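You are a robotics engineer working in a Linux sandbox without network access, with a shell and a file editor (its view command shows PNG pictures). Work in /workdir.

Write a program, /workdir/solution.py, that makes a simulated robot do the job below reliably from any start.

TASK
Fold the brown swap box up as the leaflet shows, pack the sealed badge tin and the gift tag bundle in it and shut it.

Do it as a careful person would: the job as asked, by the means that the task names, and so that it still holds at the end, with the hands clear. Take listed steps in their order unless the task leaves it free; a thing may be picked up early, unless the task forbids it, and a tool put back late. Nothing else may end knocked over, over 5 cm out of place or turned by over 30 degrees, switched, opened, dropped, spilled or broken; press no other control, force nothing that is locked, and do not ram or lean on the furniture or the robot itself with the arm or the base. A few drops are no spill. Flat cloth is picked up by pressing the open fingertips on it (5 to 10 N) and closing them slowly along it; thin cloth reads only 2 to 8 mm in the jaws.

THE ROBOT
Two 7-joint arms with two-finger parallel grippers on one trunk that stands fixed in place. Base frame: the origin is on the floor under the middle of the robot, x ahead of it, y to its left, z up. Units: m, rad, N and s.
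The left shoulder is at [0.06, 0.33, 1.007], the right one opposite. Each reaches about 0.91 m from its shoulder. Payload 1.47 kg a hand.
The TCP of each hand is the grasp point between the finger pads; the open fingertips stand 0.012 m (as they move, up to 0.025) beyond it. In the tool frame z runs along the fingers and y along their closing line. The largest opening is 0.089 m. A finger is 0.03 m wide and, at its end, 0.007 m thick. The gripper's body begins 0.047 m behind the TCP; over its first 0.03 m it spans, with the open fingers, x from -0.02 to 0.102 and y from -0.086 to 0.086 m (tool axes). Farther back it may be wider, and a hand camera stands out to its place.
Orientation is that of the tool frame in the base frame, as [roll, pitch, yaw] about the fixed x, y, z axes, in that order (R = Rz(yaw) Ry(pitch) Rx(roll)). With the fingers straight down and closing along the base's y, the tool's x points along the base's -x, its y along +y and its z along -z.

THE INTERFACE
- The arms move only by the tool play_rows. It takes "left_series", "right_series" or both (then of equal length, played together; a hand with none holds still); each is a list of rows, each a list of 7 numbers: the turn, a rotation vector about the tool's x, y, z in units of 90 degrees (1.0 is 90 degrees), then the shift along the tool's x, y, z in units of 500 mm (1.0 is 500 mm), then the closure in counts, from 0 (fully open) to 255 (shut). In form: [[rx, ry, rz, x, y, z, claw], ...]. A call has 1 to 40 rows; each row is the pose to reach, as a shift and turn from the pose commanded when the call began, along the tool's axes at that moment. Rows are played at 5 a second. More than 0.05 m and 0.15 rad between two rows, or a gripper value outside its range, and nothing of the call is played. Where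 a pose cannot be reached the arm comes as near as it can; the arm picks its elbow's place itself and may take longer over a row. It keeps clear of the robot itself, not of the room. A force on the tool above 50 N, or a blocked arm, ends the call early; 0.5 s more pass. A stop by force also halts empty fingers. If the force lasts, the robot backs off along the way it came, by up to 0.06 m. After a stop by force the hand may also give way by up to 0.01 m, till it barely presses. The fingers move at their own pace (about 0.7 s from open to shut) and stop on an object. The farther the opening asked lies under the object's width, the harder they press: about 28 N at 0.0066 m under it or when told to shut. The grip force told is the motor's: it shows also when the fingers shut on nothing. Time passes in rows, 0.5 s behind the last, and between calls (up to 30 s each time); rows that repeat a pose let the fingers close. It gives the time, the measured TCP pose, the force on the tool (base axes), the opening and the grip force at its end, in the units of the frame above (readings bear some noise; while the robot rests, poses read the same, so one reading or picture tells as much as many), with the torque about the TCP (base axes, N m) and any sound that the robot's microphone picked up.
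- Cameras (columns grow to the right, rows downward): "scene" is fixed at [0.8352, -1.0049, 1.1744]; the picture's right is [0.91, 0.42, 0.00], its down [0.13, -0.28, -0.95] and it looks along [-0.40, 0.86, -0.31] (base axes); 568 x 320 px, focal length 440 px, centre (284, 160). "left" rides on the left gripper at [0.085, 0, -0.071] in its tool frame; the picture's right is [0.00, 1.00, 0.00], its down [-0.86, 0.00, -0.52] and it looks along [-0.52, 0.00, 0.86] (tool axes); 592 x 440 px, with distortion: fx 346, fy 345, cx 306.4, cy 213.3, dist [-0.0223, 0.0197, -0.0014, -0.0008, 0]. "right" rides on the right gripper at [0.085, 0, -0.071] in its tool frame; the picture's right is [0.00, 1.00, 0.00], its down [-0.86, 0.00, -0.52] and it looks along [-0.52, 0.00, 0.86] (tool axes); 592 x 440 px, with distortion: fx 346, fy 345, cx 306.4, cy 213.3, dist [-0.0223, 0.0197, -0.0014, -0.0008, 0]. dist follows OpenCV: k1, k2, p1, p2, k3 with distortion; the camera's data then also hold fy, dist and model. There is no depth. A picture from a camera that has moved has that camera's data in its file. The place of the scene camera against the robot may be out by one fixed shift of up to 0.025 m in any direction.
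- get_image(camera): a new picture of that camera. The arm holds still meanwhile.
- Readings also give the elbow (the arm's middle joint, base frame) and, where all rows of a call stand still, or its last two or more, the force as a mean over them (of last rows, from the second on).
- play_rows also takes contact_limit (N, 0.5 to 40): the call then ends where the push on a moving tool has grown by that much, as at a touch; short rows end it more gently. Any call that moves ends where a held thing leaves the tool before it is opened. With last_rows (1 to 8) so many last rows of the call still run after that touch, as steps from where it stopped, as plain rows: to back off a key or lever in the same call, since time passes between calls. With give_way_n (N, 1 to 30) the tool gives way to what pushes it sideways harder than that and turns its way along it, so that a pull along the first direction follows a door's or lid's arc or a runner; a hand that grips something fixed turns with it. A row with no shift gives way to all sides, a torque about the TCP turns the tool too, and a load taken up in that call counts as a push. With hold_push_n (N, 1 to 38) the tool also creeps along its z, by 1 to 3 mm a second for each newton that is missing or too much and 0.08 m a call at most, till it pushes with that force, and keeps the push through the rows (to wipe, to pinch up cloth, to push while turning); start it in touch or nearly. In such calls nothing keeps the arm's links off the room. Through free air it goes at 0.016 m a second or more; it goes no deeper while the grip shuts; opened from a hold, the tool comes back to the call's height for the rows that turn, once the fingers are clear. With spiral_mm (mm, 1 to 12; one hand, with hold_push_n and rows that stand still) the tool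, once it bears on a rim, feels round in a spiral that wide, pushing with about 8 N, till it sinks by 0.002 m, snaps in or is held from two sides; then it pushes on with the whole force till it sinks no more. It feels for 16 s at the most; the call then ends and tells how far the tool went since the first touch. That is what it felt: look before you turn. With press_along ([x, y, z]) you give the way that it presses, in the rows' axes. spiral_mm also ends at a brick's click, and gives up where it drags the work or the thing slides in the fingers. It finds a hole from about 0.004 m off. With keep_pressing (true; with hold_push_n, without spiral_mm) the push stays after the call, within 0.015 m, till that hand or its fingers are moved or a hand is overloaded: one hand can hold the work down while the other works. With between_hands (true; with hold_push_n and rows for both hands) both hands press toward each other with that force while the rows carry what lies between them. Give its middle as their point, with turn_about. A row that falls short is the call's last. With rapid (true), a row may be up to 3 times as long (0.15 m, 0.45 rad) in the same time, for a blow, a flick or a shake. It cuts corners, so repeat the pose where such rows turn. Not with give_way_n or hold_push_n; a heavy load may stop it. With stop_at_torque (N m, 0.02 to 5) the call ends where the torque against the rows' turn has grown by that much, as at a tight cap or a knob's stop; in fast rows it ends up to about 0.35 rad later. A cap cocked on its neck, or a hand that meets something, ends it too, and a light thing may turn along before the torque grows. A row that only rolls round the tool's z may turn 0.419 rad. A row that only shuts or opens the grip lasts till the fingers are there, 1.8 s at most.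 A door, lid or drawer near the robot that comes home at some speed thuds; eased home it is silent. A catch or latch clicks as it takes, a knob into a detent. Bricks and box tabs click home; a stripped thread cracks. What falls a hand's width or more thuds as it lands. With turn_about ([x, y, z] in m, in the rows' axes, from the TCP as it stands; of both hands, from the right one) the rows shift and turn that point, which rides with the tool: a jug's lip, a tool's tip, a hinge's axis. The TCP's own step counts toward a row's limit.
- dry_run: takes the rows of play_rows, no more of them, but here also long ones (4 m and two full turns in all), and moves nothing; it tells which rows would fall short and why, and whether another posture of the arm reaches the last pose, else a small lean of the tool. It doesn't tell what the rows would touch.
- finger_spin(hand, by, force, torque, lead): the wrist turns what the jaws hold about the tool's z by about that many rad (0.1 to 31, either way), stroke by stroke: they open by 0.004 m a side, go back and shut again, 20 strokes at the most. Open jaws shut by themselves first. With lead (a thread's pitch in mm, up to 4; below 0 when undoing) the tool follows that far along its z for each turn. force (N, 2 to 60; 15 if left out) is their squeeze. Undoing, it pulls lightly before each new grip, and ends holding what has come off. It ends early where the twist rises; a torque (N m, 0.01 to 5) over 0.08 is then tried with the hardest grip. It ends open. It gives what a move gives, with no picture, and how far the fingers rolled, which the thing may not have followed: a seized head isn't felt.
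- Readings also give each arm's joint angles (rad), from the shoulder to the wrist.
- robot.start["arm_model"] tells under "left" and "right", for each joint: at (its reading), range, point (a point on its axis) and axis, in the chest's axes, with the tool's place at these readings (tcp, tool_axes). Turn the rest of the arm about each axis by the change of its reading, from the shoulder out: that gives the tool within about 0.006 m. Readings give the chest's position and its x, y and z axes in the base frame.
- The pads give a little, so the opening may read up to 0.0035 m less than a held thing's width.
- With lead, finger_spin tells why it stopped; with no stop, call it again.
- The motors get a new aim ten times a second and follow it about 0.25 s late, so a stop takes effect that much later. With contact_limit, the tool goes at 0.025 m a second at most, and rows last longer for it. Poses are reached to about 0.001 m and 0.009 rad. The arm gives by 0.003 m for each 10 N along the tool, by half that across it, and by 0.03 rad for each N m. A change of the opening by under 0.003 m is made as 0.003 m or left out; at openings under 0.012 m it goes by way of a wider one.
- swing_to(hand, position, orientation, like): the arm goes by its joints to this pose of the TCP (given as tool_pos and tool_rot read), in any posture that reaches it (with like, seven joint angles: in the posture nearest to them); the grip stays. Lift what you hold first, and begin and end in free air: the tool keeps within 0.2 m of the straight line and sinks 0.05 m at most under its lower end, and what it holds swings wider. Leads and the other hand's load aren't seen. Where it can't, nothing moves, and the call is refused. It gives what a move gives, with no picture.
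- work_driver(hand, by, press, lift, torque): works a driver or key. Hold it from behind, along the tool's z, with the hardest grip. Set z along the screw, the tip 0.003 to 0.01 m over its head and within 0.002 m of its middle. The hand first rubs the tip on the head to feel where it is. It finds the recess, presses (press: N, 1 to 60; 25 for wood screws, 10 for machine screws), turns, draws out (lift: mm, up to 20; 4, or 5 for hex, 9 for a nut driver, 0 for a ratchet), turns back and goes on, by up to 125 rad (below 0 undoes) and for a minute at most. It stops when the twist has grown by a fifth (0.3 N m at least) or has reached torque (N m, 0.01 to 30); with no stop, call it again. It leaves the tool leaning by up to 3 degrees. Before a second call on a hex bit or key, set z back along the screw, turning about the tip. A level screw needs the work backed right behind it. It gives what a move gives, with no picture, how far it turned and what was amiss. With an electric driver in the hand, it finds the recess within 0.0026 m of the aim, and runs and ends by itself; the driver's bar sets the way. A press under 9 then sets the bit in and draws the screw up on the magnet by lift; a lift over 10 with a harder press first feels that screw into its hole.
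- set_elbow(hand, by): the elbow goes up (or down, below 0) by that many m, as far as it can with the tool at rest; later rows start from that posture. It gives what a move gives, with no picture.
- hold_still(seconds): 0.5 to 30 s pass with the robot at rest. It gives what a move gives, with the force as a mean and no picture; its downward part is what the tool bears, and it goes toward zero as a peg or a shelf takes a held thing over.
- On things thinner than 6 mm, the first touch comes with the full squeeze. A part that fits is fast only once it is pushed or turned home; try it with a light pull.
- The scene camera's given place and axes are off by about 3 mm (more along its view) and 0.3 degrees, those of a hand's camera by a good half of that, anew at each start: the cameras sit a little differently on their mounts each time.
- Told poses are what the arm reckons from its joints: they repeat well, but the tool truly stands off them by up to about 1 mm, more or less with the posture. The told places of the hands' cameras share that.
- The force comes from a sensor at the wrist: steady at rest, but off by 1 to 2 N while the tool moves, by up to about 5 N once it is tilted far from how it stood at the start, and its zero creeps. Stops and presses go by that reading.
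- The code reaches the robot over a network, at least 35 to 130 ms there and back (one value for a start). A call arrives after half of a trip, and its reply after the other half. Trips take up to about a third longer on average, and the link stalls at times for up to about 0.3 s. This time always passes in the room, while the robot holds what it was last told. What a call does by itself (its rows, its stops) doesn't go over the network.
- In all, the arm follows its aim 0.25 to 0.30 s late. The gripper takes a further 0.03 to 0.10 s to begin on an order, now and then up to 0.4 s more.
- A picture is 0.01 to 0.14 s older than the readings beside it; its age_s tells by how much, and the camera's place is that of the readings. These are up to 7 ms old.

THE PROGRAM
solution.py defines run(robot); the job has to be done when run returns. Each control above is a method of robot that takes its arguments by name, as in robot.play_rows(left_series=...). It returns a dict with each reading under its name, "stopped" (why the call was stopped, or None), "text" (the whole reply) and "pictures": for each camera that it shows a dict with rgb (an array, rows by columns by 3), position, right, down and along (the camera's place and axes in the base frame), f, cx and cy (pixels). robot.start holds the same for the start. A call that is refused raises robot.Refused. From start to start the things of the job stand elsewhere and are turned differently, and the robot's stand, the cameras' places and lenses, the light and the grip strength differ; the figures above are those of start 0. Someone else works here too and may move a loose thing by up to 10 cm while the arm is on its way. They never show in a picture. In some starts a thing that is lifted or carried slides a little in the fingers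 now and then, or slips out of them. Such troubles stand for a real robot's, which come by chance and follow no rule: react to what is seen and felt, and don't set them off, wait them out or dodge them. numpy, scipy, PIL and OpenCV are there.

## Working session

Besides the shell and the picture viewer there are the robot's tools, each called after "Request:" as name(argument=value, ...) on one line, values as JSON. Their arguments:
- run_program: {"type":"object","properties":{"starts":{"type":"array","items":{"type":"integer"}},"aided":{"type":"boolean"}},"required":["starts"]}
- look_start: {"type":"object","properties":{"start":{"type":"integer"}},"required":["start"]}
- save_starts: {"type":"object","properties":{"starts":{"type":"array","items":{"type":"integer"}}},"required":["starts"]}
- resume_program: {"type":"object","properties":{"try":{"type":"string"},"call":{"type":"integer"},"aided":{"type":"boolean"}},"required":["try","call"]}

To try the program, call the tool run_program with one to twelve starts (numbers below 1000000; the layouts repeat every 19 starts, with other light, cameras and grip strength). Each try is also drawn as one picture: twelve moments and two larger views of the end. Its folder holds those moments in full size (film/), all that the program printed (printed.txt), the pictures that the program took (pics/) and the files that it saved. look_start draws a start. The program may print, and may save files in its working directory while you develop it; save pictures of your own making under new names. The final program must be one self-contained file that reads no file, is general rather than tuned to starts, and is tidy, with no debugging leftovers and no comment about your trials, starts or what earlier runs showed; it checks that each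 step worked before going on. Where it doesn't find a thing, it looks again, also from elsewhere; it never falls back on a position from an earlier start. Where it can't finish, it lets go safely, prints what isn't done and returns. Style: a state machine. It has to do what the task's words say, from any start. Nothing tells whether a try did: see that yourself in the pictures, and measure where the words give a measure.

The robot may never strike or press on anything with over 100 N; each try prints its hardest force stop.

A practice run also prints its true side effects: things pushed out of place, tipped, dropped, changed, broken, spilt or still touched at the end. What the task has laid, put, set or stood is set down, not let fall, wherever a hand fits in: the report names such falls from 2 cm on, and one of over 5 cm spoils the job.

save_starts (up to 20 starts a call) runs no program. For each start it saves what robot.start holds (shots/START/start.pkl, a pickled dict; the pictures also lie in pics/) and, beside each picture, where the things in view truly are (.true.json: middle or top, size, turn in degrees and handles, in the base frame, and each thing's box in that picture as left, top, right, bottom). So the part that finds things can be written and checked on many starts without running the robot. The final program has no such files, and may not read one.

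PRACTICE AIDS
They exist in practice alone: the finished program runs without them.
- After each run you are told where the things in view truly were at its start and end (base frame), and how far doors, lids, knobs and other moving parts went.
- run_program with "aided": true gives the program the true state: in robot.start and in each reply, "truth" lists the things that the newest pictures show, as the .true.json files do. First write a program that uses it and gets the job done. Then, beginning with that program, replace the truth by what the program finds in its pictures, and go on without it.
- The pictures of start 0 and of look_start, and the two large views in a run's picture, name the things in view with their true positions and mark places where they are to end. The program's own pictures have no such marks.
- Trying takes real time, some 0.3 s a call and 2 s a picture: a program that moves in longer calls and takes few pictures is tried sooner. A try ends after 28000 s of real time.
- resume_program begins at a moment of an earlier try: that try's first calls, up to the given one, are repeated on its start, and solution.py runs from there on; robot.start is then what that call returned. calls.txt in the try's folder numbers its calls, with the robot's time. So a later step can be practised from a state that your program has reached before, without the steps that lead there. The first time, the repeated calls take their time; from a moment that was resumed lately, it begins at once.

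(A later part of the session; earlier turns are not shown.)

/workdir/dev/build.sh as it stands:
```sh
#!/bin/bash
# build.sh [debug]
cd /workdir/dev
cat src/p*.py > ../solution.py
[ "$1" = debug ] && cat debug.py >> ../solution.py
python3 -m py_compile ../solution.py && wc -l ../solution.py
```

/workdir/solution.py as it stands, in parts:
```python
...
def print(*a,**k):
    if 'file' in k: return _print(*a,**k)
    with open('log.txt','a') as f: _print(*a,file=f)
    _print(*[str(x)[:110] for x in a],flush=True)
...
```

```bash
cd /workdir/dev/src; cat p7_bench.py
```

```text
# ---------------------------------------------------------------- seeing and moving at the table

POSE_SLACK = {"x": 0.012, "y": 0.012, "yaw": 4}


class Bench:
    """What is known of the table, and the moves that all steps share."""

    def __init__(self, robot):
        self.rig, self.eyes, self.planner = Rig(robot), Eyes(), Planner(None)
        self.box = None
        self.things = {}
        self.fixed = {"rim"}
        self.busy, self.parked = set(), set()

    def obstacles(self, hand):
        """The other arm, at its work or parked, as balls."""
        pose = self.rig.pose(other(hand)) if other(hand) in self.busy else park_ways(other(hand))[0].legs["park"][0]
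        return arm_balls(other(hand), [pose])[0] + [0, 0, 0, ARMS_APART]

    def choose(self, plan, frame, obstacles=(), limit=60):
        cost, chosen = self.planner.choose(plan, frame, obstacles)
        if cost > limit:
            raise Trouble("there is no room for this move")
        return chosen

    def raised(self, hand, pose, slant=0.25):
        """The pose drawn up clear of the box, and a little toward its shoulder to spare its reach."""
        top = self.box.cloud(CORNERS)[:, 2].max() + 0.06 if self.box else 0
        rise = max(0, top - pose.p[2], TABLE_Z + 0.14 - pose.p[2])
        return pose._replace(p=pose.p + rise * (Z + slant * unit(across(SHOULDER[hand] - pose.p, Z))))

    def rise(self, hand):
        """Draw the hand up clear of the box, by any way that the arm can go."""
        for slant in (0.25, 0, -0.4):
            aim = self.rig.aim[hand]
            clear = self.raised(hand, aim, slant)
            if clear.p[2] > aim.p[2] + 0.005:
                with contextlib.suppress(OutOfReach):
                    self.rig.go(hand, shifted(aim, min(60, (clear.p[2] - aim.p[2]) * 1000) * Z), clear)
        if self.rig.aim[hand].p[2] < TABLE_Z + 0.11:
            raise OutOfReach(f"the {hand} hand cannot be raised")

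    def fly(self, hand, pose):
        """Go through free air to above a pose."""
        self.park(other(hand))
        self.swing(hand, self.raised(hand, pose))
        self.parked.discard(hand)

    def swing(self, hand, pose):
        self.rise(hand)
        try:
            self.rig.swing(hand, pose)
        except OutOfReach:
            self.rig.swing(hand, halfway(hand, self.rig.aim[hand], pose))
            self.rig.swing(hand, pose)
        if abs(self.rig.aim[hand].width - pose.width) > 3:
            self.rig.grip(hand, pose.width)

    def park(self, hand):
        if hand not in self.parked | self.busy:
            self.swing(hand, self.choose(park_ways(hand), BASE, self.obstacles(hand), np.inf).legs["park"][0])
            self.parked.add(hand)

    def picture(self, hand, target, aside=0, **options):
        """Look at a point from the side of the hand's shoulder."""
        toward = SHOULDER[hand] - target
        azimuth = np.degrees(np.arctan2(toward[1], toward[0])) + aside
        ways = view_ways(hand, target * 1000, azimuth, self.box.axes[:, 0], **options)
        for _ in range(4):
            way = self.choose(ways, BASE, self.obstacles(hand), np.inf)
            with contextlib.suppress(OutOfReach):
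                self.fly(hand, way.legs["view"][0])
                return self.rig.view(hand)
            ways = [w for w in ways if norm(w.p[0] - way.p[0]) > 0.05]
        raise Trouble(f"the {hand} hand finds no place to look from")

    def middle(self):
        cloud = self.box.cloud(CORNERS)
        return (cloud.min(0) + cloud.max(0)) / 2 * [0.6, 0.6, 1] + self.box.origin * [0.4, 0.4, 0]

    def measure(self, views, creases, guesses=()):
        """Find the box anew, and the angles of the creases named, each among the angles given for it.

        guesses are other sets of angles that the box may have instead of the expected ones.
        """
        near, far = (0.024, 6), (0.13, 40)
        for searches in ([near], [far, near]):
            fits = []
            for box in (self.box, *map(self.box.but, guesses)):
                for reach, twist in searches:
                    box = self.eyes.search(views, box, reach, box["yaw"] + np.arange(-twist, twist + 1, 2))
                    for name, angles in creases.items():
                        box = self.eyes.scan(views, box, name, angles)
                bent = [n for n in HINGES if (n in creases or box[n] > 8) and n not in self.fixed]
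                fits.append(self.eyes.fit(views, box, {**POSE_SLACK, **dict.fromkeys(bent, 6)}))
            covers = np.array([self.eyes.cover(views, box) for box, _ in fits])
            ranks = np.array([match for _, match in fits]) + covers / max(covers.max(), 1)
            ranks[0] += 0.05
            box, match = fits[ranks.argmax()]
            if match > 0.68:
                self.box = box
                return
        raise Trouble("the box does not look as it should")

    def glance(self, hand, creases=None, play=20):
        """Look again while the other hand holds the box, which may have shifted under it by play mm."""
        before = self.box
        self.measure([self.picture(hand, self.middle())], creases or {})
        if norm(before.to_box(self.box.origin)) > play or abs(wrap(self.box["yaw"] - before["yaw"])) > play / 2:
            raise Trouble("the box has shifted under the hand that holds it")

    def expect(self, angles):
        self.box = self.box.but(angles)

    def leg(self, way, name):
        return [in_base(self.box, pose) for pose in way.legs[name]]

    def follow(self, way, name, step=30, **options):
        return self.rig.go(way.hand, *self.leg(way, name), step=step, **options)

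    def approach(self, way, name, step=30):
        """Come down to a leg from free air, after seeing that the box is still there."""
        first, *rest = self.leg(way, name)
        self.fly(way.hand, first)
        if not self.busy and self.eyes.agreement(self.rig.view(way.hand), self.box) < 0.6:
            raise Trouble("the box is not where it was")
        self.rig.go(way.hand, first)
        self.rig.go(way.hand, *rest, step=step)

    def hold(self, way, force):
        """Press the box down and keep it so."""
        self.approach(way, "over")
        self.follow(way, "down", 2, contact_limit=3)
        self.busy.add(way.hand)
        self.rig.press(way.hand, force, 10, keep_pressing=True)

    def let_up(self, hand):
        self.rig.unload(hand, 40 * Z)
        self.busy.discard(hand)

    def pinch(self, hand, least, most):
        width = self.rig.grip(hand, 0)
        if not least <= width <= most:
            raise Trouble(f"the fingers shut to {width:.1f} mm, so they missed the card")

    def grip_wall(self, way):
        self.approach(way, "enter")
        self.busy.add(way.hand)
        self.follow(way, "grip")
        self.pinch(way.hand, way.thick - 2.2, way.thick + 4)

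    def release_wall(self, hand):
        self.rig.grip(hand, 35)
        self.let_up(hand)

    def lift_edge(self, way, top, force=18):
        """Push on a flat panel's edge toward its crease, and raise it by friction; a raised edge gives way at once."""
        rig, hand, outward = self.rig, way.hand, self.box.axes @ way.outward

        def radial(a):
            return outward * cosd(a) + Z * sind(a)

        self.approach(way, "beside")
        zero = rig.force(hand)
        self.follow(way, "touch", 2, contact_limit=5)
        rig.press(hand, 4, 3)
        rig.go(hand, shifted(rig.aim[hand], -6 * outward))
        rig.press(hand, force, 4, unit(-outward - 0.1 * Z))
        rig.press(hand, force, 6, -outward)
        low, angle = rig.aim[hand].p[2], 0
        for goal in (32, 42, top):
            load = rig.force(hand) - zero
            if load @ radial(angle) < force / 2:
                break
            slack = 0.4 * across(load, outward) if angle == 0 else 0.6 * across(across(load, outward), Z)
            path = [shifted(rig.aim[hand], way.length * (radial(a) - radial(angle)) + slack)
                    for a in np.linspace(angle, goal, 5)]
            rig.push(hand, force, -radial((2 * angle + goal) / 3), path, step=2)
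            angle = np.degrees(np.arcsin(np.clip((rig.aim[hand].p[2] - low) * 1000 / way.length, -1, 1)))
        rig.unload(hand, outward * (way.length * (1 - cosd(angle)) + 22) + 8 * Z)
        if 0 < angle < top - 10:
            raise Trouble("the finger slid off the card's edge")

    def withdraw(self, hand):
        """Let go of whatever the hand is at, and draw back along the fingers or else as the arm can."""
        rig = self.rig
        rig.sync(hand)
        self.busy.discard(hand)
        if 1.5 < rig.pose(hand).width < 65:
            rig.grip(hand, rig.pose(hand).width + 22)
        if self.raised(hand, rig.aim[hand]).p[2] > rig.aim[hand].p[2] + 0.01:
            homeward = unit(across(SHOULDER[hand] - rig.aim[hand].p, Z))
            for by in (10 * Z - 45 * rig.aim[hand].R[:, 2], 50 * Z, 30 * Z + 50 * homeward):
                with contextlib.suppress(OutOfReach):
                    rig.unload(hand, by)
                    return


# ---------------------------------------------------------------- the folding steps

def span(low, high, step=6):
    return np.arange(low, high + 1, step)


def fold_side(bench, plan, s):
    (hold, way), name = plan, sided("side", s)
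    bench.hold(hold, 36)
    bench.glance(way.hand)
    if bench.box[name] < 14:
        bench.lift_edge(way, 52)
        bench.expect({name: 23})
        bench.glance(way.hand)
    bench.approach(way, "enter", 10)
    bench.follow(way, "sweep")
    bench.expect({name: 68})
    bench.follow(way, "return")
    bench.let_up(hold.hand)


def sweep_ear(bench, way, result):
    bench.approach(way, "enter")
    bench.follow(way, "sweep")
    bench.expect(result)
    bench.follow(way, "leave")


def fold_ears(bench, plan, end):
    hold, *ways = plan
    bench.hold(hold, 12)
    bench.glance(ways[0].hand)
    for s, way in zip(SIDES, ways):
        name = sided("front ear" if end == FRONT else "back ear", s)
        if bench.box[name] < 60:
            sweep_ear(bench, way, {name: 80})
    bench.let_up(hold.hand)


def lift_front(bench, plan):
    hold, way = plan
    bench.hold(hold, 36)
    bench.glance(way.hand)
    if bench.box["inner"] + bench.box["rim"] + bench.box["front"] < 18:
        bench.lift_edge(way, 58)
        bench.expect({"inner": 22, "rim": 2})
        bench.glance(way.hand)
    bench.approach(way, "enter", 8)
    bench.follow(way, "grip")
    bench.pinch(way.hand, 0.8, 6)
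    bench.follow(way, "swing")
    bench.expect({"front": 44, "rim": 3, "inner": 30})
    bench.follow(way, "leave")
    bench.let_up(hold.hand)


LOCKED = {"front": 90, "rim": 86, "inner": 94, "side-": 88, "side+": 88, "front ear-": 90, "front ear+": 90}
SPRUNG = {"front": 52, "rim": 33, "inner": 70, "side-": 77, "side+": 77, "front ear-": 78, "front ear+": 78}


def lock_front(bench, plan):
    upright, rim, (roll, tab), _ = plan
    rig, front, back = bench.rig, roll.hand, upright.hand
    bench.approach(upright, "over")
    bench.busy.add(back)
    bench.follow(upright, "down", 4)
    rig.press(back, 10, keep_pressing=True)
    if abs(rig.aim[back].p[2] - bench.leg(upright, "down")[-1].p[2]) > 0.007:
        raise Trouble("the fingers slipped off the back ears")
    bench.expect({"side-": 92, "side+": 92, "back ear-": 90, "back ear+": 90})
    bench.glance(front, play=10)
    if bench.box["rim"] < SPRUNG["rim"]:
        bench.approach(rim, "enter")
        bench.follow(rim, "raise", 5)
        bench.follow(rim, "bend", 2)
        bench.expect({"front": 51, "rim": 24, "inner": 33})
        bench.follow(rim, "leave")
        bench.glance(front, {"front": span(2, 80)}, play=12)
    if bench.box["front"] < 25:
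        raise Trouble("the front wall did not come up")
    bench.approach(roll, "enter")
    bench.follow(roll, "roll", 5)
    bench.busy.add(front)
    bench.follow(roll, "pinch", 5)
    bench.expect({**LOCKED, "back ear-": 78, "back ear+": 78})
    rig.unload(back, 40 * Z)
    bench.follow(tab, "over")
    bench.follow(tab, "down", 3)
    clicks = rig.clicks
    rig.press(back, 28, keep_pressing=True)
    for _ in range(6):
        if rig.clicks == clicks:
            bench.follow(roll, "tight")
            bench.follow(roll, "loose")
    rig.grip(front, 30)
    bench.let_up(back)
    bench.let_up(front)


def seat_front(bench, way):
    bench.hold(way, 26)
    bench.let_up(way.hand)
    bench.expect(LOCKED)
    bench.fixed.update(LOCKED)


def raise_back(bench, plan):
    grip, way, *ears = plan
    rig, front = bench.rig, grip.hand
    bench.grip_wall(grip)
    bench.glance(way.hand)
    for s, ear in zip(SIDES, ears):
        sweep_ear(bench, ear, {sided("back ear", s): 92})
    level, pivot = rig.aim[front], bench.box.to_base([0, -78, 0])

    def tipped(angle):
        R = turn(bench.box.axes[:, 0], angle)
        return Pose(pivot + R @ (level.p - pivot), R @ level.R, 0)

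    rig.go(front, *map(tipped, (4, 8, 12)))
    bench.approach(way, "enter")
    rig.play({front: [tipped(a) for a in (8, 4, 0, 0)], way.hand: bench.leg(way, "take")})
    bench.follow(way, "swing")
    bench.expect({"back": 38, "lid": 2})
    bench.follow(way, "leave")
    bench.park(way.hand)
    bench.release_wall(front)


def fold_wing(bench, plan, s):
    (hold, twist, squeeze), name = plan, sided("wing", s)
    hand = twist.hand
    bench.hold(hold, 26)
    if bench.box[name] < 40:
        bench.glance(hand)
        bench.approach(twist, "enter")
        bench.follow(twist, "grip")
        bench.pinch(hand, 0.8, 6)
        bench.follow(twist, "twist")
        bench.expect({name: 58})
        bench.follow(twist, "leave")
    bench.glance(hand)
    bench.approach(squeeze, "enter")
    bench.follow(squeeze, "fold", 5)
    bench.follow(squeeze, "grip")
    bench.pinch(hand, 2, 12)
    bench.expect({name: 92})
    bench.follow(squeeze, "leave")
    bench.park(hand)
    bench.let_up(hold.hand)


def fold_flap(bench, plan):
    hold, way = plan
    bench.hold(hold, 26)
    bench.glance(way.hand)
    bench.approach(way, "enter")
    bench.follow(way, "grip")
    bench.pinch(way.hand, 0.8, 6)
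    bench.follow(way, "twist")
    bench.expect(dict(zip(("back", "lid", "flap"), way.rest)))
    bench.follow(way, "leave")
    bench.park(way.hand)
    bench.let_up(hold.hand)


SHUT = {"back": 88, "lid": 92, "flap": 84, "back ear-": 90, "back ear+": 90}
AJAR = [{"back": back, "lid": lid, "flap": 30} for back, lid in ((38, 30), (42, 42), (52, 46), (66, 60))]


def shut_lid(bench, plan):
    seat, hold, lid, blade = plan
    rig, front = bench.rig, hold.hand
    seat_front(bench, seat)
    bench.hold(hold, 10)
    bench.glance(lid.hand)
    bench.approach(lid, "enter")
    bench.busy.add(lid.hand)
    bench.follow(lid, "raise")
    if bench.follow(lid, "lower", 5, contact_limit=10):
        raise Trouble("the lid does not come down freely")
    rig.unload(front, bench.box.axes @ [0, -9, 18])
    rig.go(front, shifted(rig.aim[front], bench.box.axes @ [0, -50, 0]))
    bench.follow(blade, "enter")
    bench.follow(lid, "poise", 3)
    bench.follow(blade, "push", 4)
    if bench.follow(lid, "tuck", 3, contact_limit=12):
        raise Trouble("the flap does not go in")
    bench.follow(blade, "leave")
    bench.follow(lid, "shut", 3)
    bench.expect(SHUT)
    bench.follow(lid, "leave", 8)
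    bench.busy.clear()
```

```bash
cd /workdir/dev/src; cat p8_job.py; cat ../debug.py
```

```text
# ---------------------------------------------------------------- the job

Step = namedtuple("Step", "name plan work creases done")
Transfer = namedtuple("Transfer", "cost grasp thing goal")
LOOKOUTS = [np.array([x, y, TABLE_Z]) for x, y in
            ((0.5, 0.3), (0.5, -0.3), (0.75, 0.16), (0.75, -0.2), (0.55, -0.6), (0.55, 0.55), (0.35, 0))]


def is_locked(box):
    return box["front"] > 80 and box["rim"] > 60


def steps():
    """The leaflet's steps, then the packing and the shutting. done tells from the box whether a step holds."""
    def side(s):
        name = sided("side", s)
        return Step(f"fold the {'right' if s > 0 else 'left'} side up", partial(side_plan, s=s), partial(fold_side, s=s),
                    {name: span(0, 96)}, lambda box: box[name] > 50)

    def ears(end, name):
        names = [sided(name, s) for s in SIDES]
        return Step(f"fold the {name}s in", partial(ears_plan, end=end), partial(fold_ears, end=end),
                    {n: span(0, 90, 10) for n in names}, lambda box: all(box[n] > 60 for n in names))

    def wing(s):
        name = sided("wing", s)
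        return Step(f"fold the {'right' if s > 0 else 'left'} wing", partial(wing_plan, s=s), partial(fold_wing, s=s),
                    {name: span(0, 102)}, lambda box: box[name] > 78)

    return [
        side(-1), side(1), ears(FRONT, "front ear"), ears(BACK, "back ear"),
        Step("raise the front wall", front_plan, lift_front, {"front": span(0, 66), "inner": span(0, 66)},
             lambda box: box["front"] > 25),
        Step("roll the inner wall in", lock_plan, lock_front, {}, is_locked),
        Step("press the tabs home", lambda hands, box: seat_plan(hands[FRONT]), seat_front, {}, None),
        Step("raise the back wall", back_plan, raise_back, {"back": span(0, 60, 4), "lid": span(0, 40, 4)},
             lambda box: box["back"] > 24),
        wing(-1), wing(1),
        Step("fold the flap", flap_plan, fold_flap, {"lid": span(0, 40, 4), "flap": span(0, 90)},
             lambda box: box["flap"] > 30),
        Step("pack the tags", None, "tags", {}, None),
        Step("pack the tin", None, "tin", {}, None),
        Step("shut the lid", shut_plan, shut_lid, {"lid": span(2, 92, 3), "back": span(28, 88, 3), "flap": span(-24, 84)},
             lambda box: box["back"] + box["lid"] > 172),
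    ]


class State(enum.Enum):
    SURVEY = enum.auto()
    ARRANGE = enum.auto()
    WORK = enum.auto()
    INSPECT = enum.auto()
    RECOVER = enum.auto()
    FINISH = enum.auto()
    END = enum.auto()


class Job(Bench):
    """Each state is a method that returns the next state."""

    MOST_TROUBLES = 7
    MOST_ROUNDS = 220

    def __init__(self, robot):
        super().__init__(robot)
        self.todo = steps()
        self.hands, self.heading, self.slot_side = {}, 0, 1
        self.troubles = self.moves = self.setbacks = 0
        self.before, self.finished = None, False
        self.carrying = None
        self.packed = set()
        self.shunned = []

    def run(self):
        state, rounds = State.SURVEY, 0
        while state is not State.END:
            rounds += 1
            if rounds > self.MOST_ROUNDS and state is State.ARRANGE:
                state = State.FINISH
            try:
                state = getattr(self, state.name.lower())()
            except Trouble as trouble:
                self.troubles += 1
                if isinstance(trouble, OutOfReach) and state is State.WORK:
                    self.shunned.append(self.box)
                print(f"Trying to {self.todo[0].name if self.todo else 'finish'}: {trouble}")
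                state = State.RECOVER

    def overview(self):
        views = []
        for hand in HANDS:
            side = np.sign(SHOULDER[hand][1])
            self.parked.add(other(hand))
            self.fly(hand, camera_at(np.array([330, side * 360, 1310]), np.array([630, side * 220, 735]), -X))
            views.append(self.rig.view(hand))
        self.parked.clear()
        return views

    def spot_things(self, views, kinds):
        seen = {kind: thing for kind in kinds if (thing := spot_thing(self.eyes, views, kind))}
        self.things.update({kind: surer(self.things.get(kind), thing) for kind, thing in seen.items()})
        return set(seen)

    def survey(self):
        views = self.overview()
        box = self.eyes.search(views, Box(0.55, -0.1), 0.45, np.arange(0, 360, 5))
        self.box, match = self.eyes.fit(views, box, POSE_SLACK)
        if match < 0.5:
            self.box = None
            raise Trouble("the blank is not to be seen")
        self.spot_things(views, KINDS)
        self.planner = Planner(Room(self.eyes, views, self.box, self.things.values()))
        for hand in HANDS:
            views += [self.picture(hand, self.middle(), aside, distance=410, tilt=22) for aside in (-50, 50)]
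        self.box, _ = self.eyes.fit(views, self.box, POSE_SLACK, calibrate=True)
        self.spot_things(views, KINDS)
        self.planner = Planner(Room(self.eyes, views, self.box, self.things.values()))
        self.heading = 0 if cosd(self.box["yaw"]) > 0 else 180
        self.hands = dict(zip((BACK, FRONT), HANDS[::-1] if self.heading else HANDS))
        for kind in KINDS:
            self.locate(kind)
        return State.ARRANGE

    def loose(self):
        return [thing for kind, thing in self.things.items() if kind not in self.packed]

    def support(self):
        """What has to lie over the table: the floor, and a finger's place beside each edge that is yet to be lifted."""
        flat = [n for n in ("side-", "side+", "inner") if self.box[n] < 15]
        return np.vstack([CORNERS[name] + 22 * PANELS[name].outward for name in ["floor", *flat]]) * [1, 1, 0]

    def arrange(self):
        """Make room for the next step: put the things aside and slide the box to where the arms work well."""
        step = self.todo[0]
        if step.plan is None or self.moves >= 4:
            return State.WORK
        plans = [s.plan(self.hands, self.box) for s in self.todo if s.plan]
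        goal = self.planner.place(self.box, plans, self.support(), self.loose(), self.heading, self.shunned)
        swept = np.vstack([box.cloud() for box in between(self.box, goal or self.box)])
        cost, chosen = self.planner.choose(plans[0], goal or self.box)
        for thing in self.loose():
            if thing.gap(swept) < 0.02 or self.planner.choose(plans[0], goal or self.box, thing.balls)[0] > cost + 2:
                self.moves += 1
                keep_clear = np.vstack([swept[::9], low_points(chosen, goal or self.box)])
                self.transfer(partial(self.way_aside, thing.kind, keep_clear))
                return State.INSPECT
        if not goal:
            return State.WORK
        self.moves += 1
        (self.slide if max(self.box["side-"], self.box["side+"]) > 50 else self.drag)(goal)
        return State.INSPECT

    def drag(self, goal):
        """Slide the blank with both hands pressing on it, far enough apart to turn it."""
        options = []
        for hand in HANDS:
            rated = [(self.planner.choose(way, BASE)[0], way) for way in drag_ways(hand, self.box, goal)]
            options.append([(cost, way, arm_balls(hand, way.legs["slide"][::4])[..., :3])
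                            for cost, way in sorted(rated, key=lambda r: r[0])[:50]])

        def cost(pair):
            (cost_a, a, balls_a), (cost_b, b, balls_b) = pair
            return (cost_a + cost_b + excess(-norm(a.spot - b.spot), -260, 35)
                    + excess(-arms_gap(balls_a, balls_b).min(), -0.06, 0.008))

        pair = min(itertools.product(*options), key=cost)
        if cost(pair) > 100:
            raise Trouble("the hands cannot both reach the blank")
        rig, paths = self.rig, {way.hand: way.legs["slide"] for _, way, _ in pair}
        for hand, path in paths.items():
            self.fly(hand, path[0])
            self.busy.add(hand)
            rig.go(hand, shifted(path[0], 8 * Z))
            rig.go(hand, shifted(path[0], -12 * Z), step=3, contact_limit=4)
            paths[hand] = [pose._replace(p=pose.p + rig.aim[hand].p - path[0].p) for pose in path[:1] * 4 + path]
        rig.play(paths, step=12, spin=5, hold_push_n=7)
        self.box = goal
        for hand in HANDS:
            self.let_up(hand)

    def slide(self, goal):
        way = self.choose(slide_ways(self.box, goal), BASE)
        self.grip_wall(way.grip)
        self.rig.go(way.hand, *way.legs["slide"], step=15, spin=5)
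        self.box = goal
        self.release_wall(way.hand)

    def work(self):
        step = self.todo[0]
        self.before = {name: self.box[name] for name in HINGES}
        if step.plan:
            loose = np.vstack([np.zeros((0, 4))] + [thing.balls for thing in self.loose()])
            step.work(self, self.choose(step.plan(self.hands, self.box), self.box, loose, 200))
        else:
            self.pack(step.work)
        self.finished = True
        return State.INSPECT

    def inspect(self):
        """Look at the box with both hands off it, and go on to the next step if this one holds."""
        step = self.todo[0]
        views = [self.picture(hand, self.middle()) for hand in sorted(HANDS, key=lambda h: h in self.parked)]
        shutting = step.work is shut_lid
        guesses = [self.before] * bool(self.before) + [SPRUNG] * int(self.box["rim"] > 20) + AJAR * shutting
        self.measure(views, step.creases if self.before else {}, guesses)
        seen = self.spot_things(views, KINDS)
        finished, self.finished, self.before = self.finished, False, None
        undone = [kind for kind in seen & self.packed if not self.is_packed(kind)]
        if "front" in self.fixed and not is_locked(self.box):
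            self.fixed = {"rim"}
            undone += [lock_front, seat_front]
        if step.work is lock_front and self.box["front"] < 25:
            undone.append(lift_front)
        if shutting and self.box["flap"] < 30 and not step.done(self.box):
            undone.append(fold_flap)
        if undone:
            self.todo[:0] = [s for s in steps() if s.work in undone]
            self.setbacks += 1
            return State.ARRANGE if self.setbacks < 5 else State.FINISH
        if step.plan is None:
            held = finished and self.is_packed(step.work)
        else:
            held = step.done(self.box) if step.done else finished
        if held:
            self.todo.pop(0)
            self.troubles, self.moves, self.shunned = 0, 0, []
        elif finished and (step.plan or self.moves > 2):
            self.troubles += 1
            print(f"The try to {step.name} did not hold.")
        if not self.todo or self.troubles > self.MOST_TROUBLES:
            return State.FINISH
        return State.ARRANGE

    def recover(self):
        if self.troubles > self.MOST_TROUBLES + 3:
            return State.FINISH
        if self.carrying:
            self.set_down(self.carrying)
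        for hand in sorted(HANDS, key=lambda h: h in self.busy):
            with contextlib.suppress(Trouble):
                self.withdraw(hand)
        if self.troubles > self.MOST_TROUBLES or not self.todo:
            return State.FINISH
        return State.INSPECT if self.hands else State.SURVEY

    def finish(self):
        for hand in HANDS:
            with contextlib.suppress(Trouble):
                self.park(hand)
        if self.todo:
            print("Not done: " + "; ".join(step.name for step in self.todo) + ".")
        else:
            print("The box is folded, packed and shut.")
        return State.END

    # the tin and the tags

    def is_packed(self, kind):
        """Whether a thing lies in the box, out of the way of the lid's wings and flap and of the other thing."""
        thing = self.things.get(kind)
        inside = thing and (np.abs(self.box.to_box(thing.balls[:, :3])[:, :2]) + thing.balls[:, 3:] * 1000
                            < (71, 64)).all()
        if inside and kind == "tags" and "tin" not in self.packed:
            self.slot_side = np.sign(self.box.to_box(thing.origin)[0])
            inside = thing.gap(slots("tin", self.box, self.slot_side)[0].origin[None]) > 0.022
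        (self.packed.add if inside else self.packed.discard)(kind)
        return inside

    def missing(self, kind):
        return kind not in self.things or self.things[kind].misfit == np.inf

    def locate(self, kind):
        """Where a thing lies. One that is missing is looked for round its last place, then all over the table."""
        last = [self.things[kind].origin] if kind in self.things else []
        for point, hand in itertools.product([*last, self.box.origin, *LOOKOUTS], HANDS):
            if self.missing(kind) and point[1] * np.sign(SHOULDER[hand][1]) > -0.15:
                self.spot_things([self.picture(hand, point, distance=430, tilt=25)], [kind])
        if self.missing(kind):
            raise Trouble(f"the {kind} cannot be seen")
        return self.things[kind]

    def around(self, kind):
        return np.vstack([box_balls(self.box)] + [t.balls for k, t in self.things.items() if k != kind])

    def best_transfer(self, kind, goals, penalties, tilts):
        """The cheapest grasp that suits the thing, one of its goals and the route between them."""
        thing, planner = self.locate(kind), self.planner
        starts = [thing._replace(yaw=thing.yaw + a) for a in range(0, 360, 180 if kind == "tags" else 15)]
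        twists = np.abs(wrap(np.subtract.outer([s.yaw for s in starts], [g.yaw for g in goals])))
        options = []
        for hand, tilt in itertools.product(HANDS, tilts):
            grasp = grasp_way(hand, kind, tilt)
            pick = planner.cost(grasp, *frames(starts), self.around(kind))
            put = planner.cost(grasp, *frames(goals)) + penalties - grasp.bias
            costs = pick[:, None] + put + twists / 180
            options += [Transfer(costs[i, j], grasp, starts[i], goals[j])
                        for i, j in zip(*np.unravel_index(np.argsort(costs, None)[:3], costs.shape))]
        best = None
        for option in sorted(options, key=lambda option: option.cost)[:15]:
            if best is None or option.cost < best.cost:
                strain, _ = planner.choose(carry_ways(*option[1:], self.box, planner.room), BASE)
                option = option._replace(cost=option.cost + max(0, strain - 5) / 2)
                best = min(best or option, option, key=lambda option: option.cost)
        return best

    def way_aside(self, kind, keep_clear, hands=HANDS):
        """A transfer to bare table, away from these points but handy for these hands."""
        thing, room = self.locate(kind), self.planner.room
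        spots = np.mgrid[0.26:0.76:0.025, -0.6:0.6:0.025, TABLE_Z:TABLE_Z + 0.001:1].reshape(3, -1).T
        spots = spots[(room.on_table(spots) > 0.07) & (room.clearance(spots + 0.02 * Z) > 0.075)]
        taken = np.vstack([keep_clear] + [t.balls[:, :3] for k, t in self.things.items() if k != kind])
< truncated lines 314-370 >
...reached")
            over = in_base(thing, grasp.legs["over"][0])
            self.fly(grasp.hand, over)
            self.rig.go(grasp.hand, over)
            seen = self.sight(self.rig.view(grasp.hand), thing, thing.origin[2])
            if not seen and not (missed and norm(missed.origin - thing.origin) < 0.01):
                self.things[thing.kind] = missed = thing._replace(misfit=np.inf)
                continue
            self.things[thing.kind] = seen = surer(thing, seen or thing)
            if norm(seen.origin - thing.origin) < 0.02 and abs(seen.yaw - thing.yaw) < 15:
                route = self.choose(carry_ways(grasp, seen, goal, self.box, self.planner.room), BASE, limit=160)
                self.take(grasp, seen)
                return self.carry(route, seen, goal)
        raise Trouble(f"the {thing.kind} cannot be made out")

    def take(self, way, thing):
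        rig, hand, width = self.rig, way.hand, KINDS[thing.kind].width
        *above, low = (in_base(thing, pose) for pose in way.legs["down"])
        rig.go(hand, *above)
        if rig.go(hand, low, step=5, contact_limit=6) and rig.aim[hand].p[2] > low.p[2] + 0.006:
            raise Trouble(f"the fingers landed on something beside the {thing.kind}")
        if abs(rig.grip(hand, width - 7) - (width - 1.5)) > 3.5:
            raise Trouble(f"the fingers missed the {thing.kind}")
        self.carrying = hand

    def holds(self, hand):
        return self.rig.pose(hand).width > self.rig.aim[hand].width + 2

    def carry(self, route, thing, goal):
        """Carry a thing to its goal. If that fails, bring it back, or note where it slipped out."""
        rig, hand = self.rig, route.hand
        path = [pose._replace(width=rig.aim[hand].width) for pose in route.legs["carry"]]
        try:
            rig.go(hand, *path, step=20, spin=6, carrying=True)
            self.lower(hand, goal, route.heights[-1])
        except Trouble:
            here = rig.aim[hand]
            self.things[thing.kind] = thing._replace(origin=np.r_[here.p[:2], TABLE_Z], misfit=np.inf)
            if self.holds(hand):
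                last = np.argmin([norm((pose.p - here.p)[:2]) + 0.02 * np.abs(pose.R - here.R).sum() for pose in path])
                rig.go(hand, here._replace(p=np.r_[here.p[:2], path[last].p[2]]), *path[last::-1],
                       step=20, spin=6, carrying=True)
                self.things[thing.kind] = thing
            raise
        self.things[thing.kind] = goal
        self.set_down(hand)

    def lower(self, hand, goal, height):
        """See how the thing sits in the fingers, bring it true over its goal and nearly down to it."""
        rig = self.rig
        view = rig.view(hand)
        held = self.sight(view, goal, height)
        if not self.holds(hand):
            raise Trouble(f"the {goal.kind} slipped out")
        if held and held.misfit < DOUBTFUL + 3 and norm((held.origin - goal.origin)[:2]) < 0.04:
            p, R, width = rig.aim[hand]
            twist = turn(Z, goal.yaw - held.yaw)
            rig.go(hand, Pose(goal.origin * [1, 1, 0] + held.origin * Z + twist @ (p - held.origin), twist @ R, width),
                   carrying=True)
        low = shifted(rig.aim[hand], (goal.origin[2] + 0.012 - height) * 1000 * Z)
        if self.eyes.agreement(view, self.box) < 0.6 or rig.go(hand, low, step=5, carrying=True, contact_limit=5):
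            raise Trouble(f"the place for the {goal.kind} is not as it was")

    def set_down(self, hand):
        """Lower what the hand carries until it rests, then let go."""
        rig, self.carrying = self.rig, None
        if self.holds(hand):
            rig.go(hand, rig.aim[hand]._replace(p=np.r_[rig.aim[hand].p[:2], TABLE_Z + 0.008]), step=3, contact_limit=4)
            rig.grip(hand, rig.pose(hand).width + 14)
        self.let_up(hand)


def frames(things):
    return np.array([t.origin for t in things]), turn(Z, [t.yaw for t in things])


def run(robot):
    Job(robot).run()


# ================= DEBUG (never part of the final program)
import json, pickle, time, os, traceback
RESUME = None; STEPS = None; ONCE = False
#CONFIG
NAME={'left side':'side-','right side':'side+','left front ear':'front ear-','right front ear':'front ear+','left back ear':'back ear-','right back ear':'back ear+','front wall':'front','wall top':'rim','inner wall':'inner','back wall':'back','lid':'lid','left lid wing':'wing-','right lid wing':'wing+','lid flap':'flap'}
SH={'side-':'S-','side+':'S+','front ear-':'FE-','front ear+':'FE+','back ear-':'BE-','back ear+':'BE+','front':'FW','rim':'WT','inner':'IW','back':'BW','lid':'LID','wing-':'W-','wing+':'W+','flap':'FL'}
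class D: calls=0; pics=0; T={}; shown={}; traced={}; job=None; clock=0; match=0; fits=[]
def truebox():
    T=D.T
    if 'brown swap box' not in T: return None
    b=T['brown swap box']; c=np.array(b['centre']); a=np.radians(b['yaw'])
    loc={'left side':(-76.5,0),'right side':(76.5,0),'front wall':(0,-76.5),'back wall':(0,76.5)}
    A=[(0,0)];B=[c[:2]]
    for n,l in loc.items():
        if 'brown swap box '+n in D.now: A.append(l);B.append(T['brown swap box '+n]['pivot'][:2])
    A=np.array(A)/1000;B=np.array(B); ma=A.mean(0);mb=B.mean(0)
    if len(A)>=4:
        a0=A-ma;b0=B-mb; a2=np.arctan2((a0[:,0]*b0[:,1]-a0[:,1]*b0[:,0]).sum(),(a0*b0).sum()); a+=0.5*((a2-a+np.pi)%(2*np.pi)-np.pi)
    o=mb-turn(Z,np.degrees(a))[:2,:2]@ma
    return Box(o[0],o[1],np.degrees(a),**{v:T['brown swap box '+k]['now'] for k,v in NAME.items() if 'brown swap box '+k in T})
def changed():
    tb=truebox()
    if tb is None: return ''
    o=[]
    for n in SH:
        if abs(tb[n]-D.shown.get(n,0))>2.5: o.append(f'{SH[n]}={tb[n]:.0f}'); D.shown[n]=tb[n]
    if D.job.box is not None:
        e=tb.to_box(D.job.box.origin); y=wrap(D.job.box['yaw']-tb['yaw'])
        if norm(e[:2])>2 or abs(y)>1.5: o.append(f'off({e[0]:.0f},{e[1]:.0f},{y:.0f})')
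    return ' '.join(o)
def log(*a):
    with open('log.txt','a') as f: print(f'[{D.calls}]',*a,file=f)
    if os.environ.get('MOCK'): _print(f'[{D.calls}]',*a,flush=True)
_print=print
def print(*a,**k):
    if 'file' in k: return _print(*a,**k)
    with open('log.txt','a') as f: _print(*a,file=f)
    _print(*[str(x)[:110] for x in a],flush=True)
def trace(control,k,r):
    tb=truebox() or D.job.box
    if tb is None or control=='get_image': return
    hands=[h for h in HANDS if h+'_series' in k or k.get('hand')==h]; o=[]
    for h in HANDS:
        if h in hands or h in D.job.busy:
            R=Rotation.from_euler('xyz',r[h+'_tool_rot']).as_matrix(); w=r[h+'_width']*1000; p=np.array(r[h+'_tool_pos'])+R[:,2]*tip_length(min(w,OPEN))
            o.append(f"{h[0].upper() if h in hands else h[0]}{np.round(tb.to_box(p)).astype(int).tolist()} w{w:.0f} F{np.round(np.array(r[h+'_wrist_force'])@tb.axes).astype(int).tolist()}".replace(', ',','))
    opt=' '.join(f'{a[:7]}={b}' for a,b in k.items() if a in('hold_push_n','contact_limit','keep_pressing'))
    now={n:round(tb[n]) for n in SH}; ch=' '.join(f'{SH[n]}={v}' for n,v in now.items() if abs(v-D.traced.get(n,0))>1); D.traced.update({n:v for n,v in now.items() if abs(v-D.traced.get(n,0))>1})
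    pos=(round(tb['x']*1000),round(tb['y']*1000),round(tb['yaw']))
    if np.abs(np.array(pos)-D.traced.get('pos',0)).max()>1: D.traced['pos']=pos; ch+=f' @{pos}'
    with open('trace.txt','a') as f: _print(D.calls,control[:4],opt,*o,ch,(r.get('stopped') or '')[:40],file=f)
def patch(cls,name):
    def deco(f):
        old=getattr(cls,name); setattr(cls,name,lambda self,*a,**k: f(old,self,*a,**k))
    return deco
@patch(Rig,'call')
def _(old,self,control,**k):
    r=old(self,control,**k); D.calls+=1; D.clock=r.get('clock',D.clock)
    if r.get('truth'): D.now={t['name']:t for t in r['truth']}; D.T.update(D.now)
    trace(control,k,r)
    for l in r['text'].splitlines():
        if 'heard' in l or 'out of reach' in l: log('   *',l[:160])
    if r.get('stopped') and 'as much as' not in r['stopped']: log('   !!',r['stopped'][:140])
    return r
@patch(Rig,'view')
def _(old,self,hand):
    v=old(self,hand); D.pics+=1; v.index=D.pics; v.call=D.calls; v.arm=arm_balls(other(hand),[self.pose(other(hand))])[0].tolist(); return v
@patch(Eyes,'fit')
def _(old,self,*a,**k):
    r=old(self,*a,**k); D.match=r[1]; D.fits.append(r); return r
@patch(Eyes,'agreement')
def _(old,self,*a,**k):
    r=old(self,*a,**k)
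    if r<0.93: log(f'   agreement {r:.2f}')
    return r
@patch(Bench,'measure')
def _(old,self,views,creases,guesses=()):
    prior=self.box; D.fits=[]
    try: old(self,views,creases,guesses)
    finally:
        tb=truebox(); b=self.box; D.match=max([f[1] for f in D.fits if f[0] is b] or [-max(f[1] for f in D.fits)])
        with open('measures.jsonl','a') as f: f.write(json.dumps({'call':D.calls,'views':[(v.index,v.hand,v.call) for v in views],'prior':prior.state,'guesses':list(guesses),'arms':[v.arm for v in views],'creases':{k:[float(x) for x in v] for k,v in creases.items()},'fixed':list(self.fixed),'truth':tb and tb.state,'got':b.state,'error':{h:e.tolist() for h,e in self.eyes.error.items()}},default=float)+'\n')
        if tb:
            e=tb.to_box(b.origin)
            log(f"  see {'+'.join(v.hand[0]+str(v.index) for v in views)} m={D.match:.2f} err({e[0]:.1f},{e[1]:.1f},{wrap(b['yaw']-tb['yaw']):.1f})",*[f'{SH[n]} {b[n]:.0f}/{tb[n]:.0f}' for n in SH if n in creases or abs(b[n]-tb[n])>7])
        else: log(f"  see {'+'.join(v.hand[0]+str(v.index) for v in views)} m={D.match:.2f} ({b['x']:.3f},{b['y']:.3f},{b['yaw']:.0f})",*[f'{SH[n]} {b[n]:.0f}' for n in creases])
def force(self,h): return np.round(self.rig.force(h)@self.box.axes).astype(int).tolist()
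@patch(Bench,'follow')
def _(old,self,way,name,*a,**k):
    r=old(self,way,name,*a,**k); c=changed(); f=force(self,way.hand)
    if c or norm(np.array(f))>8: log('   ',way.hand[0],name,f,c)
    return r
@patch(Bench,'lift_edge')
def _(old,self,way,*a):
    r=old(self,way,*a); log('    edge',changed()); return r
@patch(Bench,'pinch')
def _(old,self,hand,*a):
    try: old(self,hand,*a)
    finally: log(f'    pinch {self.rig.pose(hand).width:.1f}',changed())
def flat(p): return [p] if isinstance(p,Way) else [w for q in p for w in flat(q)]
def explain(pl,plan,frame,obs=()):
    c,ch=pl.choose(plan,frame,obs); o=[]
    for i,w in enumerate(flat(ch)):
        t=pl.strains(w,frame.origin[None],frame.axes[None],obs); t={k:round(float(v[0])) for k,v in t.items() if v[0]>1.5}
        if t: o.append(f"{i}{w.hand[0]}:{list(w.legs)[min(1,len(w.legs)-1)]}"+str(t).replace("'",''))
    return c,' '.join(o)
@patch(Bench,'choose')
def _(old,self,plan,frame,obstacles=(),limit=60):
    r=old(self,plan,frame,obstacles,np.inf); c,why=explain(self.planner,r,frame,obstacles)
    if c>5: log(f'    cost {c:.0f}',why)
    if c>limit: raise Trouble('there is no room for this move')
    return r
def things_err(self):
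    o=[]
    for k,n in (('tags','gift tag bundle'),('tin','sealed badge tin')):
        if k in self.things and n in D.T:
            t=self.things[k]; e=(t.origin-D.T[n]['centre'])*1000
            if norm(e[:2])>4 or D.T[n]['tilt']>5: o.append(f"{k} err({e[0]:.0f},{e[1]:.0f}) tilt {D.T[n]['tilt']}")
        elif k not in self.things: o.append(k+' unknown')
    return o
for _n in ('drag','slide'):
    @patch(Job,_n)
    def _(old,self,goal,n=_n):
        b=self.box; log(f"  {n} ({b['x']:.3f},{b['y']:.3f},{b['yaw']:.0f}) -> ({goal['x']:.3f},{goal['y']:.3f},{goal['yaw']:.0f})"); old(self,goal)
@patch(Job,'transfer')
def _(old,self,choose):
    def ch():
        t=time.process_time(); cost,way,thing,goal=r=choose()
        log(f'  transfer {thing.kind} {way.hand} tilt {way.tilt} cost {cost:.1f} {np.round(thing.origin[:2],3)} {thing.yaw:.0f} -> {np.round(goal.origin[:2],3)} {goal.yaw:.0f} ({time.process_time()-t:.0f}s)'); return r
    old(self,ch); log('    done',*things_err(self))
@patch(Job,'sight')
def _(old,self,view,thing,z):
    s=old(self,view,thing,z); log('    sight',s and (np.round((s.origin-thing.origin)[:2]*1000).tolist(),round(s.yaw-thing.yaw),round(s.misfit))); return s
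@patch(Rig,'press')
def _(old,self,hand,force,*a,**k):
    p=self.aim[hand].p; old(self,hand,force,*a,**k)
    if k.get('keep_pressing'):
        c=changed(); dz=(self.aim[hand].p-p)[2]*1000
        if abs(dz)>4 or '=' in c: log(f'    press {force} dz {dz:.1f} Fz {self.force(hand)[2]:.0f}',c)
KEEP=('hands','heading','slot_side','troubles','moves','before','finished','carrying','packed','busy','parked','fixed')
def dump(self,state):
    if self.box is None or not self.hands: return
    if not os.path.exists('room.pkl'): pickle.dump({k:(v.astype(np.float16) if v.ndim==3 else v) for k,v in self.planner.room.__dict__.items()},open('room.pkl','wb'))
    d={k:getattr(self,k) for k in KEEP if hasattr(self,k)}
    d.update(state=state,todo=len(self.todo),box=self.box.state,things={k:tuple(t) for k,t in self.things.items()},error=self.eyes.error,aim={h:tuple(p) for h,p in self.rig.aim.items()},T=D.T,shown=D.shown,pics=D.pics,clicks=self.rig.clicks)
    pickle.dump(d,open(f'job_{D.calls}.pkl','wb'))
for _n in ('survey','arrange','work','inspect','recover','finish'):
    @patch(Job,_n)
    def _(old,self,n=_n):
        if n in ('arrange','inspect'): dump(self,n)
        if n=='work': log(f'== {self.todo[0].name}  t={D.clock:.0f}',*things_err(self))
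        if n in ('recover','finish'): log('==',n,changed())
        if n=='arrange' and (ONCE and self.troubles or STEPS and len(self.todo)<=D.first-STEPS) or n=='recover' and ONCE: log('stop',changed()); return State.END
        t=time.process_time(); r=old(self)
        if n=='survey':
            b=self.box; tb=truebox(); log(f"survey m={D.match:.2f} ({b['x']:.3f},{b['y']:.3f},{b['yaw']:.0f})",tb and np.round(tb.to_box(b.origin)[:2],1),*things_err(self))
        if n=='finish' and truebox(): tb=truebox(); log('final',*[f'{SH[n]}={tb[n]:.0f}' for n in SH],f't={D.clock:.0f}')
        return r
#EXPERIMENT
def run(robot):
    job=D.job=Job(robot); D.now={t['name']:t for t in robot.start.get('truth') or []}; D.T.update(D.now)
    D.first=len(job.todo)
    if not RESUME: return job.run()
    folder,call=RESUME; d=pickle.load(open(f'/workdir/runs/{folder}/job_{call}.pkl','rb')); D.calls=call
    room=Room.__new__(Room); room.__dict__.update({k:(v.astype(float) if v.ndim==3 else v) for k,v in pickle.load(open(f'/workdir/runs/{folder}/room.pkl','rb')).items()})
    job.planner=Planner(room); job.todo=job.todo[-d['todo']:]; job.box=Box(**d['box']); job.things={k:Thing(*t) for k,t in d['things'].items()}
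    job.eyes.error=d['error']; job.rig.aim={h:Pose(*p) for h,p in d['aim'].items()}; job.rig.clicks=d['clicks']; D.T={**d['T'],**D.T}; D.shown=d['shown']; D.pics=d['pics']
    for k in KEEP:
        if k in d: setattr(job,k,d[k])
    D.first=len(job.todo); job.troubles=0
    json.dump({'pics':D.pics},open('first.json','w'))
    if 'experiment' in globals(): return experiment(job)
    job.survey=lambda: State[d['state'].upper()]
    job.run()
```

```bash
cd /workdir/dev/src; sed -n 312,372p p8_job.py; cd ..; ./build.sh; awk 'length>120{print FILENAME": "FNR": "length}' src/*.py; python3 -m pyflakes ../solution.py 2>&1 | head
```

```text
        spots = spots[(room.on_table(spots) > 0.07) & (room.clearance(spots + 0.02 * Z) > 0.075)]
        taken = np.vstack([keep_clear] + [t.balls[:, :3] for k, t in self.things.items() if k != kind])
        gap = norm((spots[:, None] - taken)[..., :2]).min(1)
        reach = np.min([norm((spots - SHOULDER[hand])[:, :2]) for hand in hands], 0)
        penalty = (excess(-gap, -0.14, 0.025) + excess(-gap, -0.08, 0.005) + excess(reach, 0.58, 0.03)
                   + 8 * norm(spots - thing.origin) + 4 * norm(spots - self.box.origin))
        best = np.argsort(penalty)[:40]
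        if not len(best):
            raise Trouble("there is no bare place on the table")
        yaws = np.arange(0, 360, 30)
        goals = [Thing(kind, spots[i], yaw) for i in best for yaw in yaws]
        return self.best_transfer(kind, goals, np.repeat(penalty[best], len(yaws)), (0, -15, 15, 30, 45, 58))

    def way_in(self, kind, goals):
        """A transfer straight into the box if one grasp allows it, or else to a handier place."""
        direct = self.best_transfer(kind, goals, 0, (0, -12, 12))
        if direct.cost < 13 * max(1, self.moves - 2):
            return direct
        ease = {hand: self.planner.cost(grasp_way(hand, kind, 0), *frames(goals)).min() for hand in HANDS}
        return self.way_aside(kind, self.box.cloud()[::9], [h for h in HANDS if ease[h] < min(ease.values()) + 5])

    def nudge(self, thing, goal):
        twist = wrap(2 * (goal.yaw - thing.yaw)) / 2 if thing.kind == "tags" else 0
        plan = nudge_plan(self.hands, self.box.to_box(thing.origin), self.box.to_box(goal.origin), twist)
        hold, way = self.choose(plan, self.box, limit=200)
        self.hold(hold, 14)
        self.approach(way, "over")
        self.follow(way, "down", 3, contact_limit=3)
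        self.rig.push(way.hand, 6, -Z, self.leg(way, "slide"), step=2, spin=3)
        self.things[thing.kind] = goal
        self.let_up(way.hand)
        self.park(way.hand)
        self.let_up(hold.hand)

    def pack(self, kind):
        x, y, _ = self.box.to_box(self.locate(kind).origin)
        inside = max(abs(x), abs(y)) < HALF
        if not self.packed:
            self.slot_side = 1 if x > (0 if inside else self.box.to_box(self.locate("tin").origin)[0]) else -1
        goals = slots(kind, self.box, self.slot_side)
        self.moves += 1
        if inside:
            self.nudge(self.things[kind], goals[0])
        else:
            self.transfer(partial(self.way_in, kind, goals))

    def sight(self, view, thing, floor_z):
        """The thing as a picture shows it, turned as near as can be to how it was thought to lie."""
        seen = spot_thing(self.eyes, [view], thing.kind, floor_z)
        twist = seen and (wrap(2 * (seen.yaw - thing.yaw)) / 2 if thing.kind == "tags" else 0)
        return seen and seen._replace(yaw=thing.yaw + twist)

    def transfer(self, choose):
        """Look at a thing from close by and carry it, choosing anew if it does not lie as was thought."""
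        missed = None
        for _ in range(4):
            cost, grasp, thing, goal = choose()
            if cost > 80:
                raise Trouble(f"the {thing.kind} cannot be reached")
            over = in_base(thing, grasp.legs["over"][0])
            self.fly(grasp.hand, over)
2203 ../solution.py
src/p3_room.py: 110: 123
src/p6_moves.py: 169: 123
src/p6_moves.py: 193: 125
src/p6_moves.py: 234: 121
src/p6_moves.py: 265: 126
src/p6_moves.py: 281: 123
src/p6_moves.py: 308: 121
src/p6_moves.py: 320: 125
src/p6_moves.py: 376: 126
src/p6_moves.py: 448: 124
src/p8_job.py: 19: 121
src/p8_job.py: 45: 122
python3.13: No module named pyflakes
```

```bash
cd /workdir/dev; cp -r src src_083; cat ed.py; for s in p3_room.py:110 p6_moves.py:169 p6_moves.py:193 p6_moves.py:234 p6_moves.py:265 p6_moves.py:281 p6_moves.py:308 p6_moves.py:320 p6_moves.py:376 p6_moves.py:448 p8_job.py:19 p8_job.py:45; do sed -n "${s#*:}p" src/${s%:*}; done
python3 - <<'P'
import ast,re
s=open('../solution.py').read(); t=ast.parse(s)
names=set()
for n in ast.walk(t):
    if isinstance(n,(ast.FunctionDef,ast.ClassDef)): names.add(n.name)
    if isinstance(n,ast.Name) and isinstance(n.ctx,ast.Store): names.add(n.id)
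    if isinstance(n,ast.Attribute) and isinstance(n.ctx,ast.Store): names.add(n.attr)
    if isinstance(n,ast.arg): names.add(n.arg)
print([n for n in names if len(re.findall(r'\b'+n+r'\b',s))<2])
P
```

```text
def sub(f,a,b,n=1):
    f='/workdir/dev/'+f; s=open(f).read(); assert a in s,(f,a); open(f,'w').write(s.replace(a,b) if n==0 else s.replace(a,b,n))
def cut(f,a,b,new):
    f='/workdir/dev/'+f; s=open(f).read(); i=s.index(a); j=s.index(b,i+1) if b else len(s); open(f,'w').write(s[:i]+new+s[j:])
P0,P1,P2,P3,P4,P5,P6,P7,P8=['src/'+n+'.py' for n in ('p0_head','p1_box','p2_vision','p3_room','p4_arm','p5_plan','p6_moves','p7_bench','p8_job')]
        self.inset = (ndimage.distance_transform_edt(self.table) - ndimage.distance_transform_edt(~self.table)) * self.CELL
        "roll": [at(*a) for a in ((55, 105), (72, 125), (88, 145), (91, 160), (91, 175), (91, 190), (91, 205), (91, 220))],
            [(beside(upright, roll), beside(roll, [tab_way(hands[BACK], -s, a) for a in (0, 35, 60)])) for s, roll in rolls],
        return hand_at([s * x, HALF, THICK / 2] + along * 82 - inward * behind, lean(toward, 47), np.cross(Z, toward), Z)
                      "twist": [at(68, a) for a in (*np.linspace(10, 118, 11), 118, 90, 75, 60)] + [at(55, 58), at(rest, 58)],
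        return hand_at((rear + fore) / 2 + 16 * aside - fingers * out, fingers, closing, camera * aside, norm(fore - rear))
                      "twist": [at(state) for state in (*np.linspace(first, bent, 11)[1:], *np.linspace(bent, last, 6))],
    return [Way(hand, {name: [hand_at(tip + x * X + up * Z, fingers, Y, s * X)] for name, up in (("over", 8), ("down", -5))},
        ways.append(Way(hand, {"slide": [in_base(b, pose) for b in stages]}, tilt / 12 + abs(roll) / 70, spot=np.array(spot)))
                + excess(-room.clearance(path[2:-2]).min(), -0.06, 0.008) + excess(-room.on_table(path).min(), -0.02, 0.01))
        return Step(f"fold the {'right' if s > 0 else 'left'} side up", partial(side_plan, s=s), partial(fold_side, s=s),
        Step("shut the lid", shut_plan, shut_lid, {"lid": span(2, 92, 3), "back": span(28, 88, 3), "flap": span(-24, 84)},
['survey', '__getitem__', 'recover', 'arrange', 'inspect']
```

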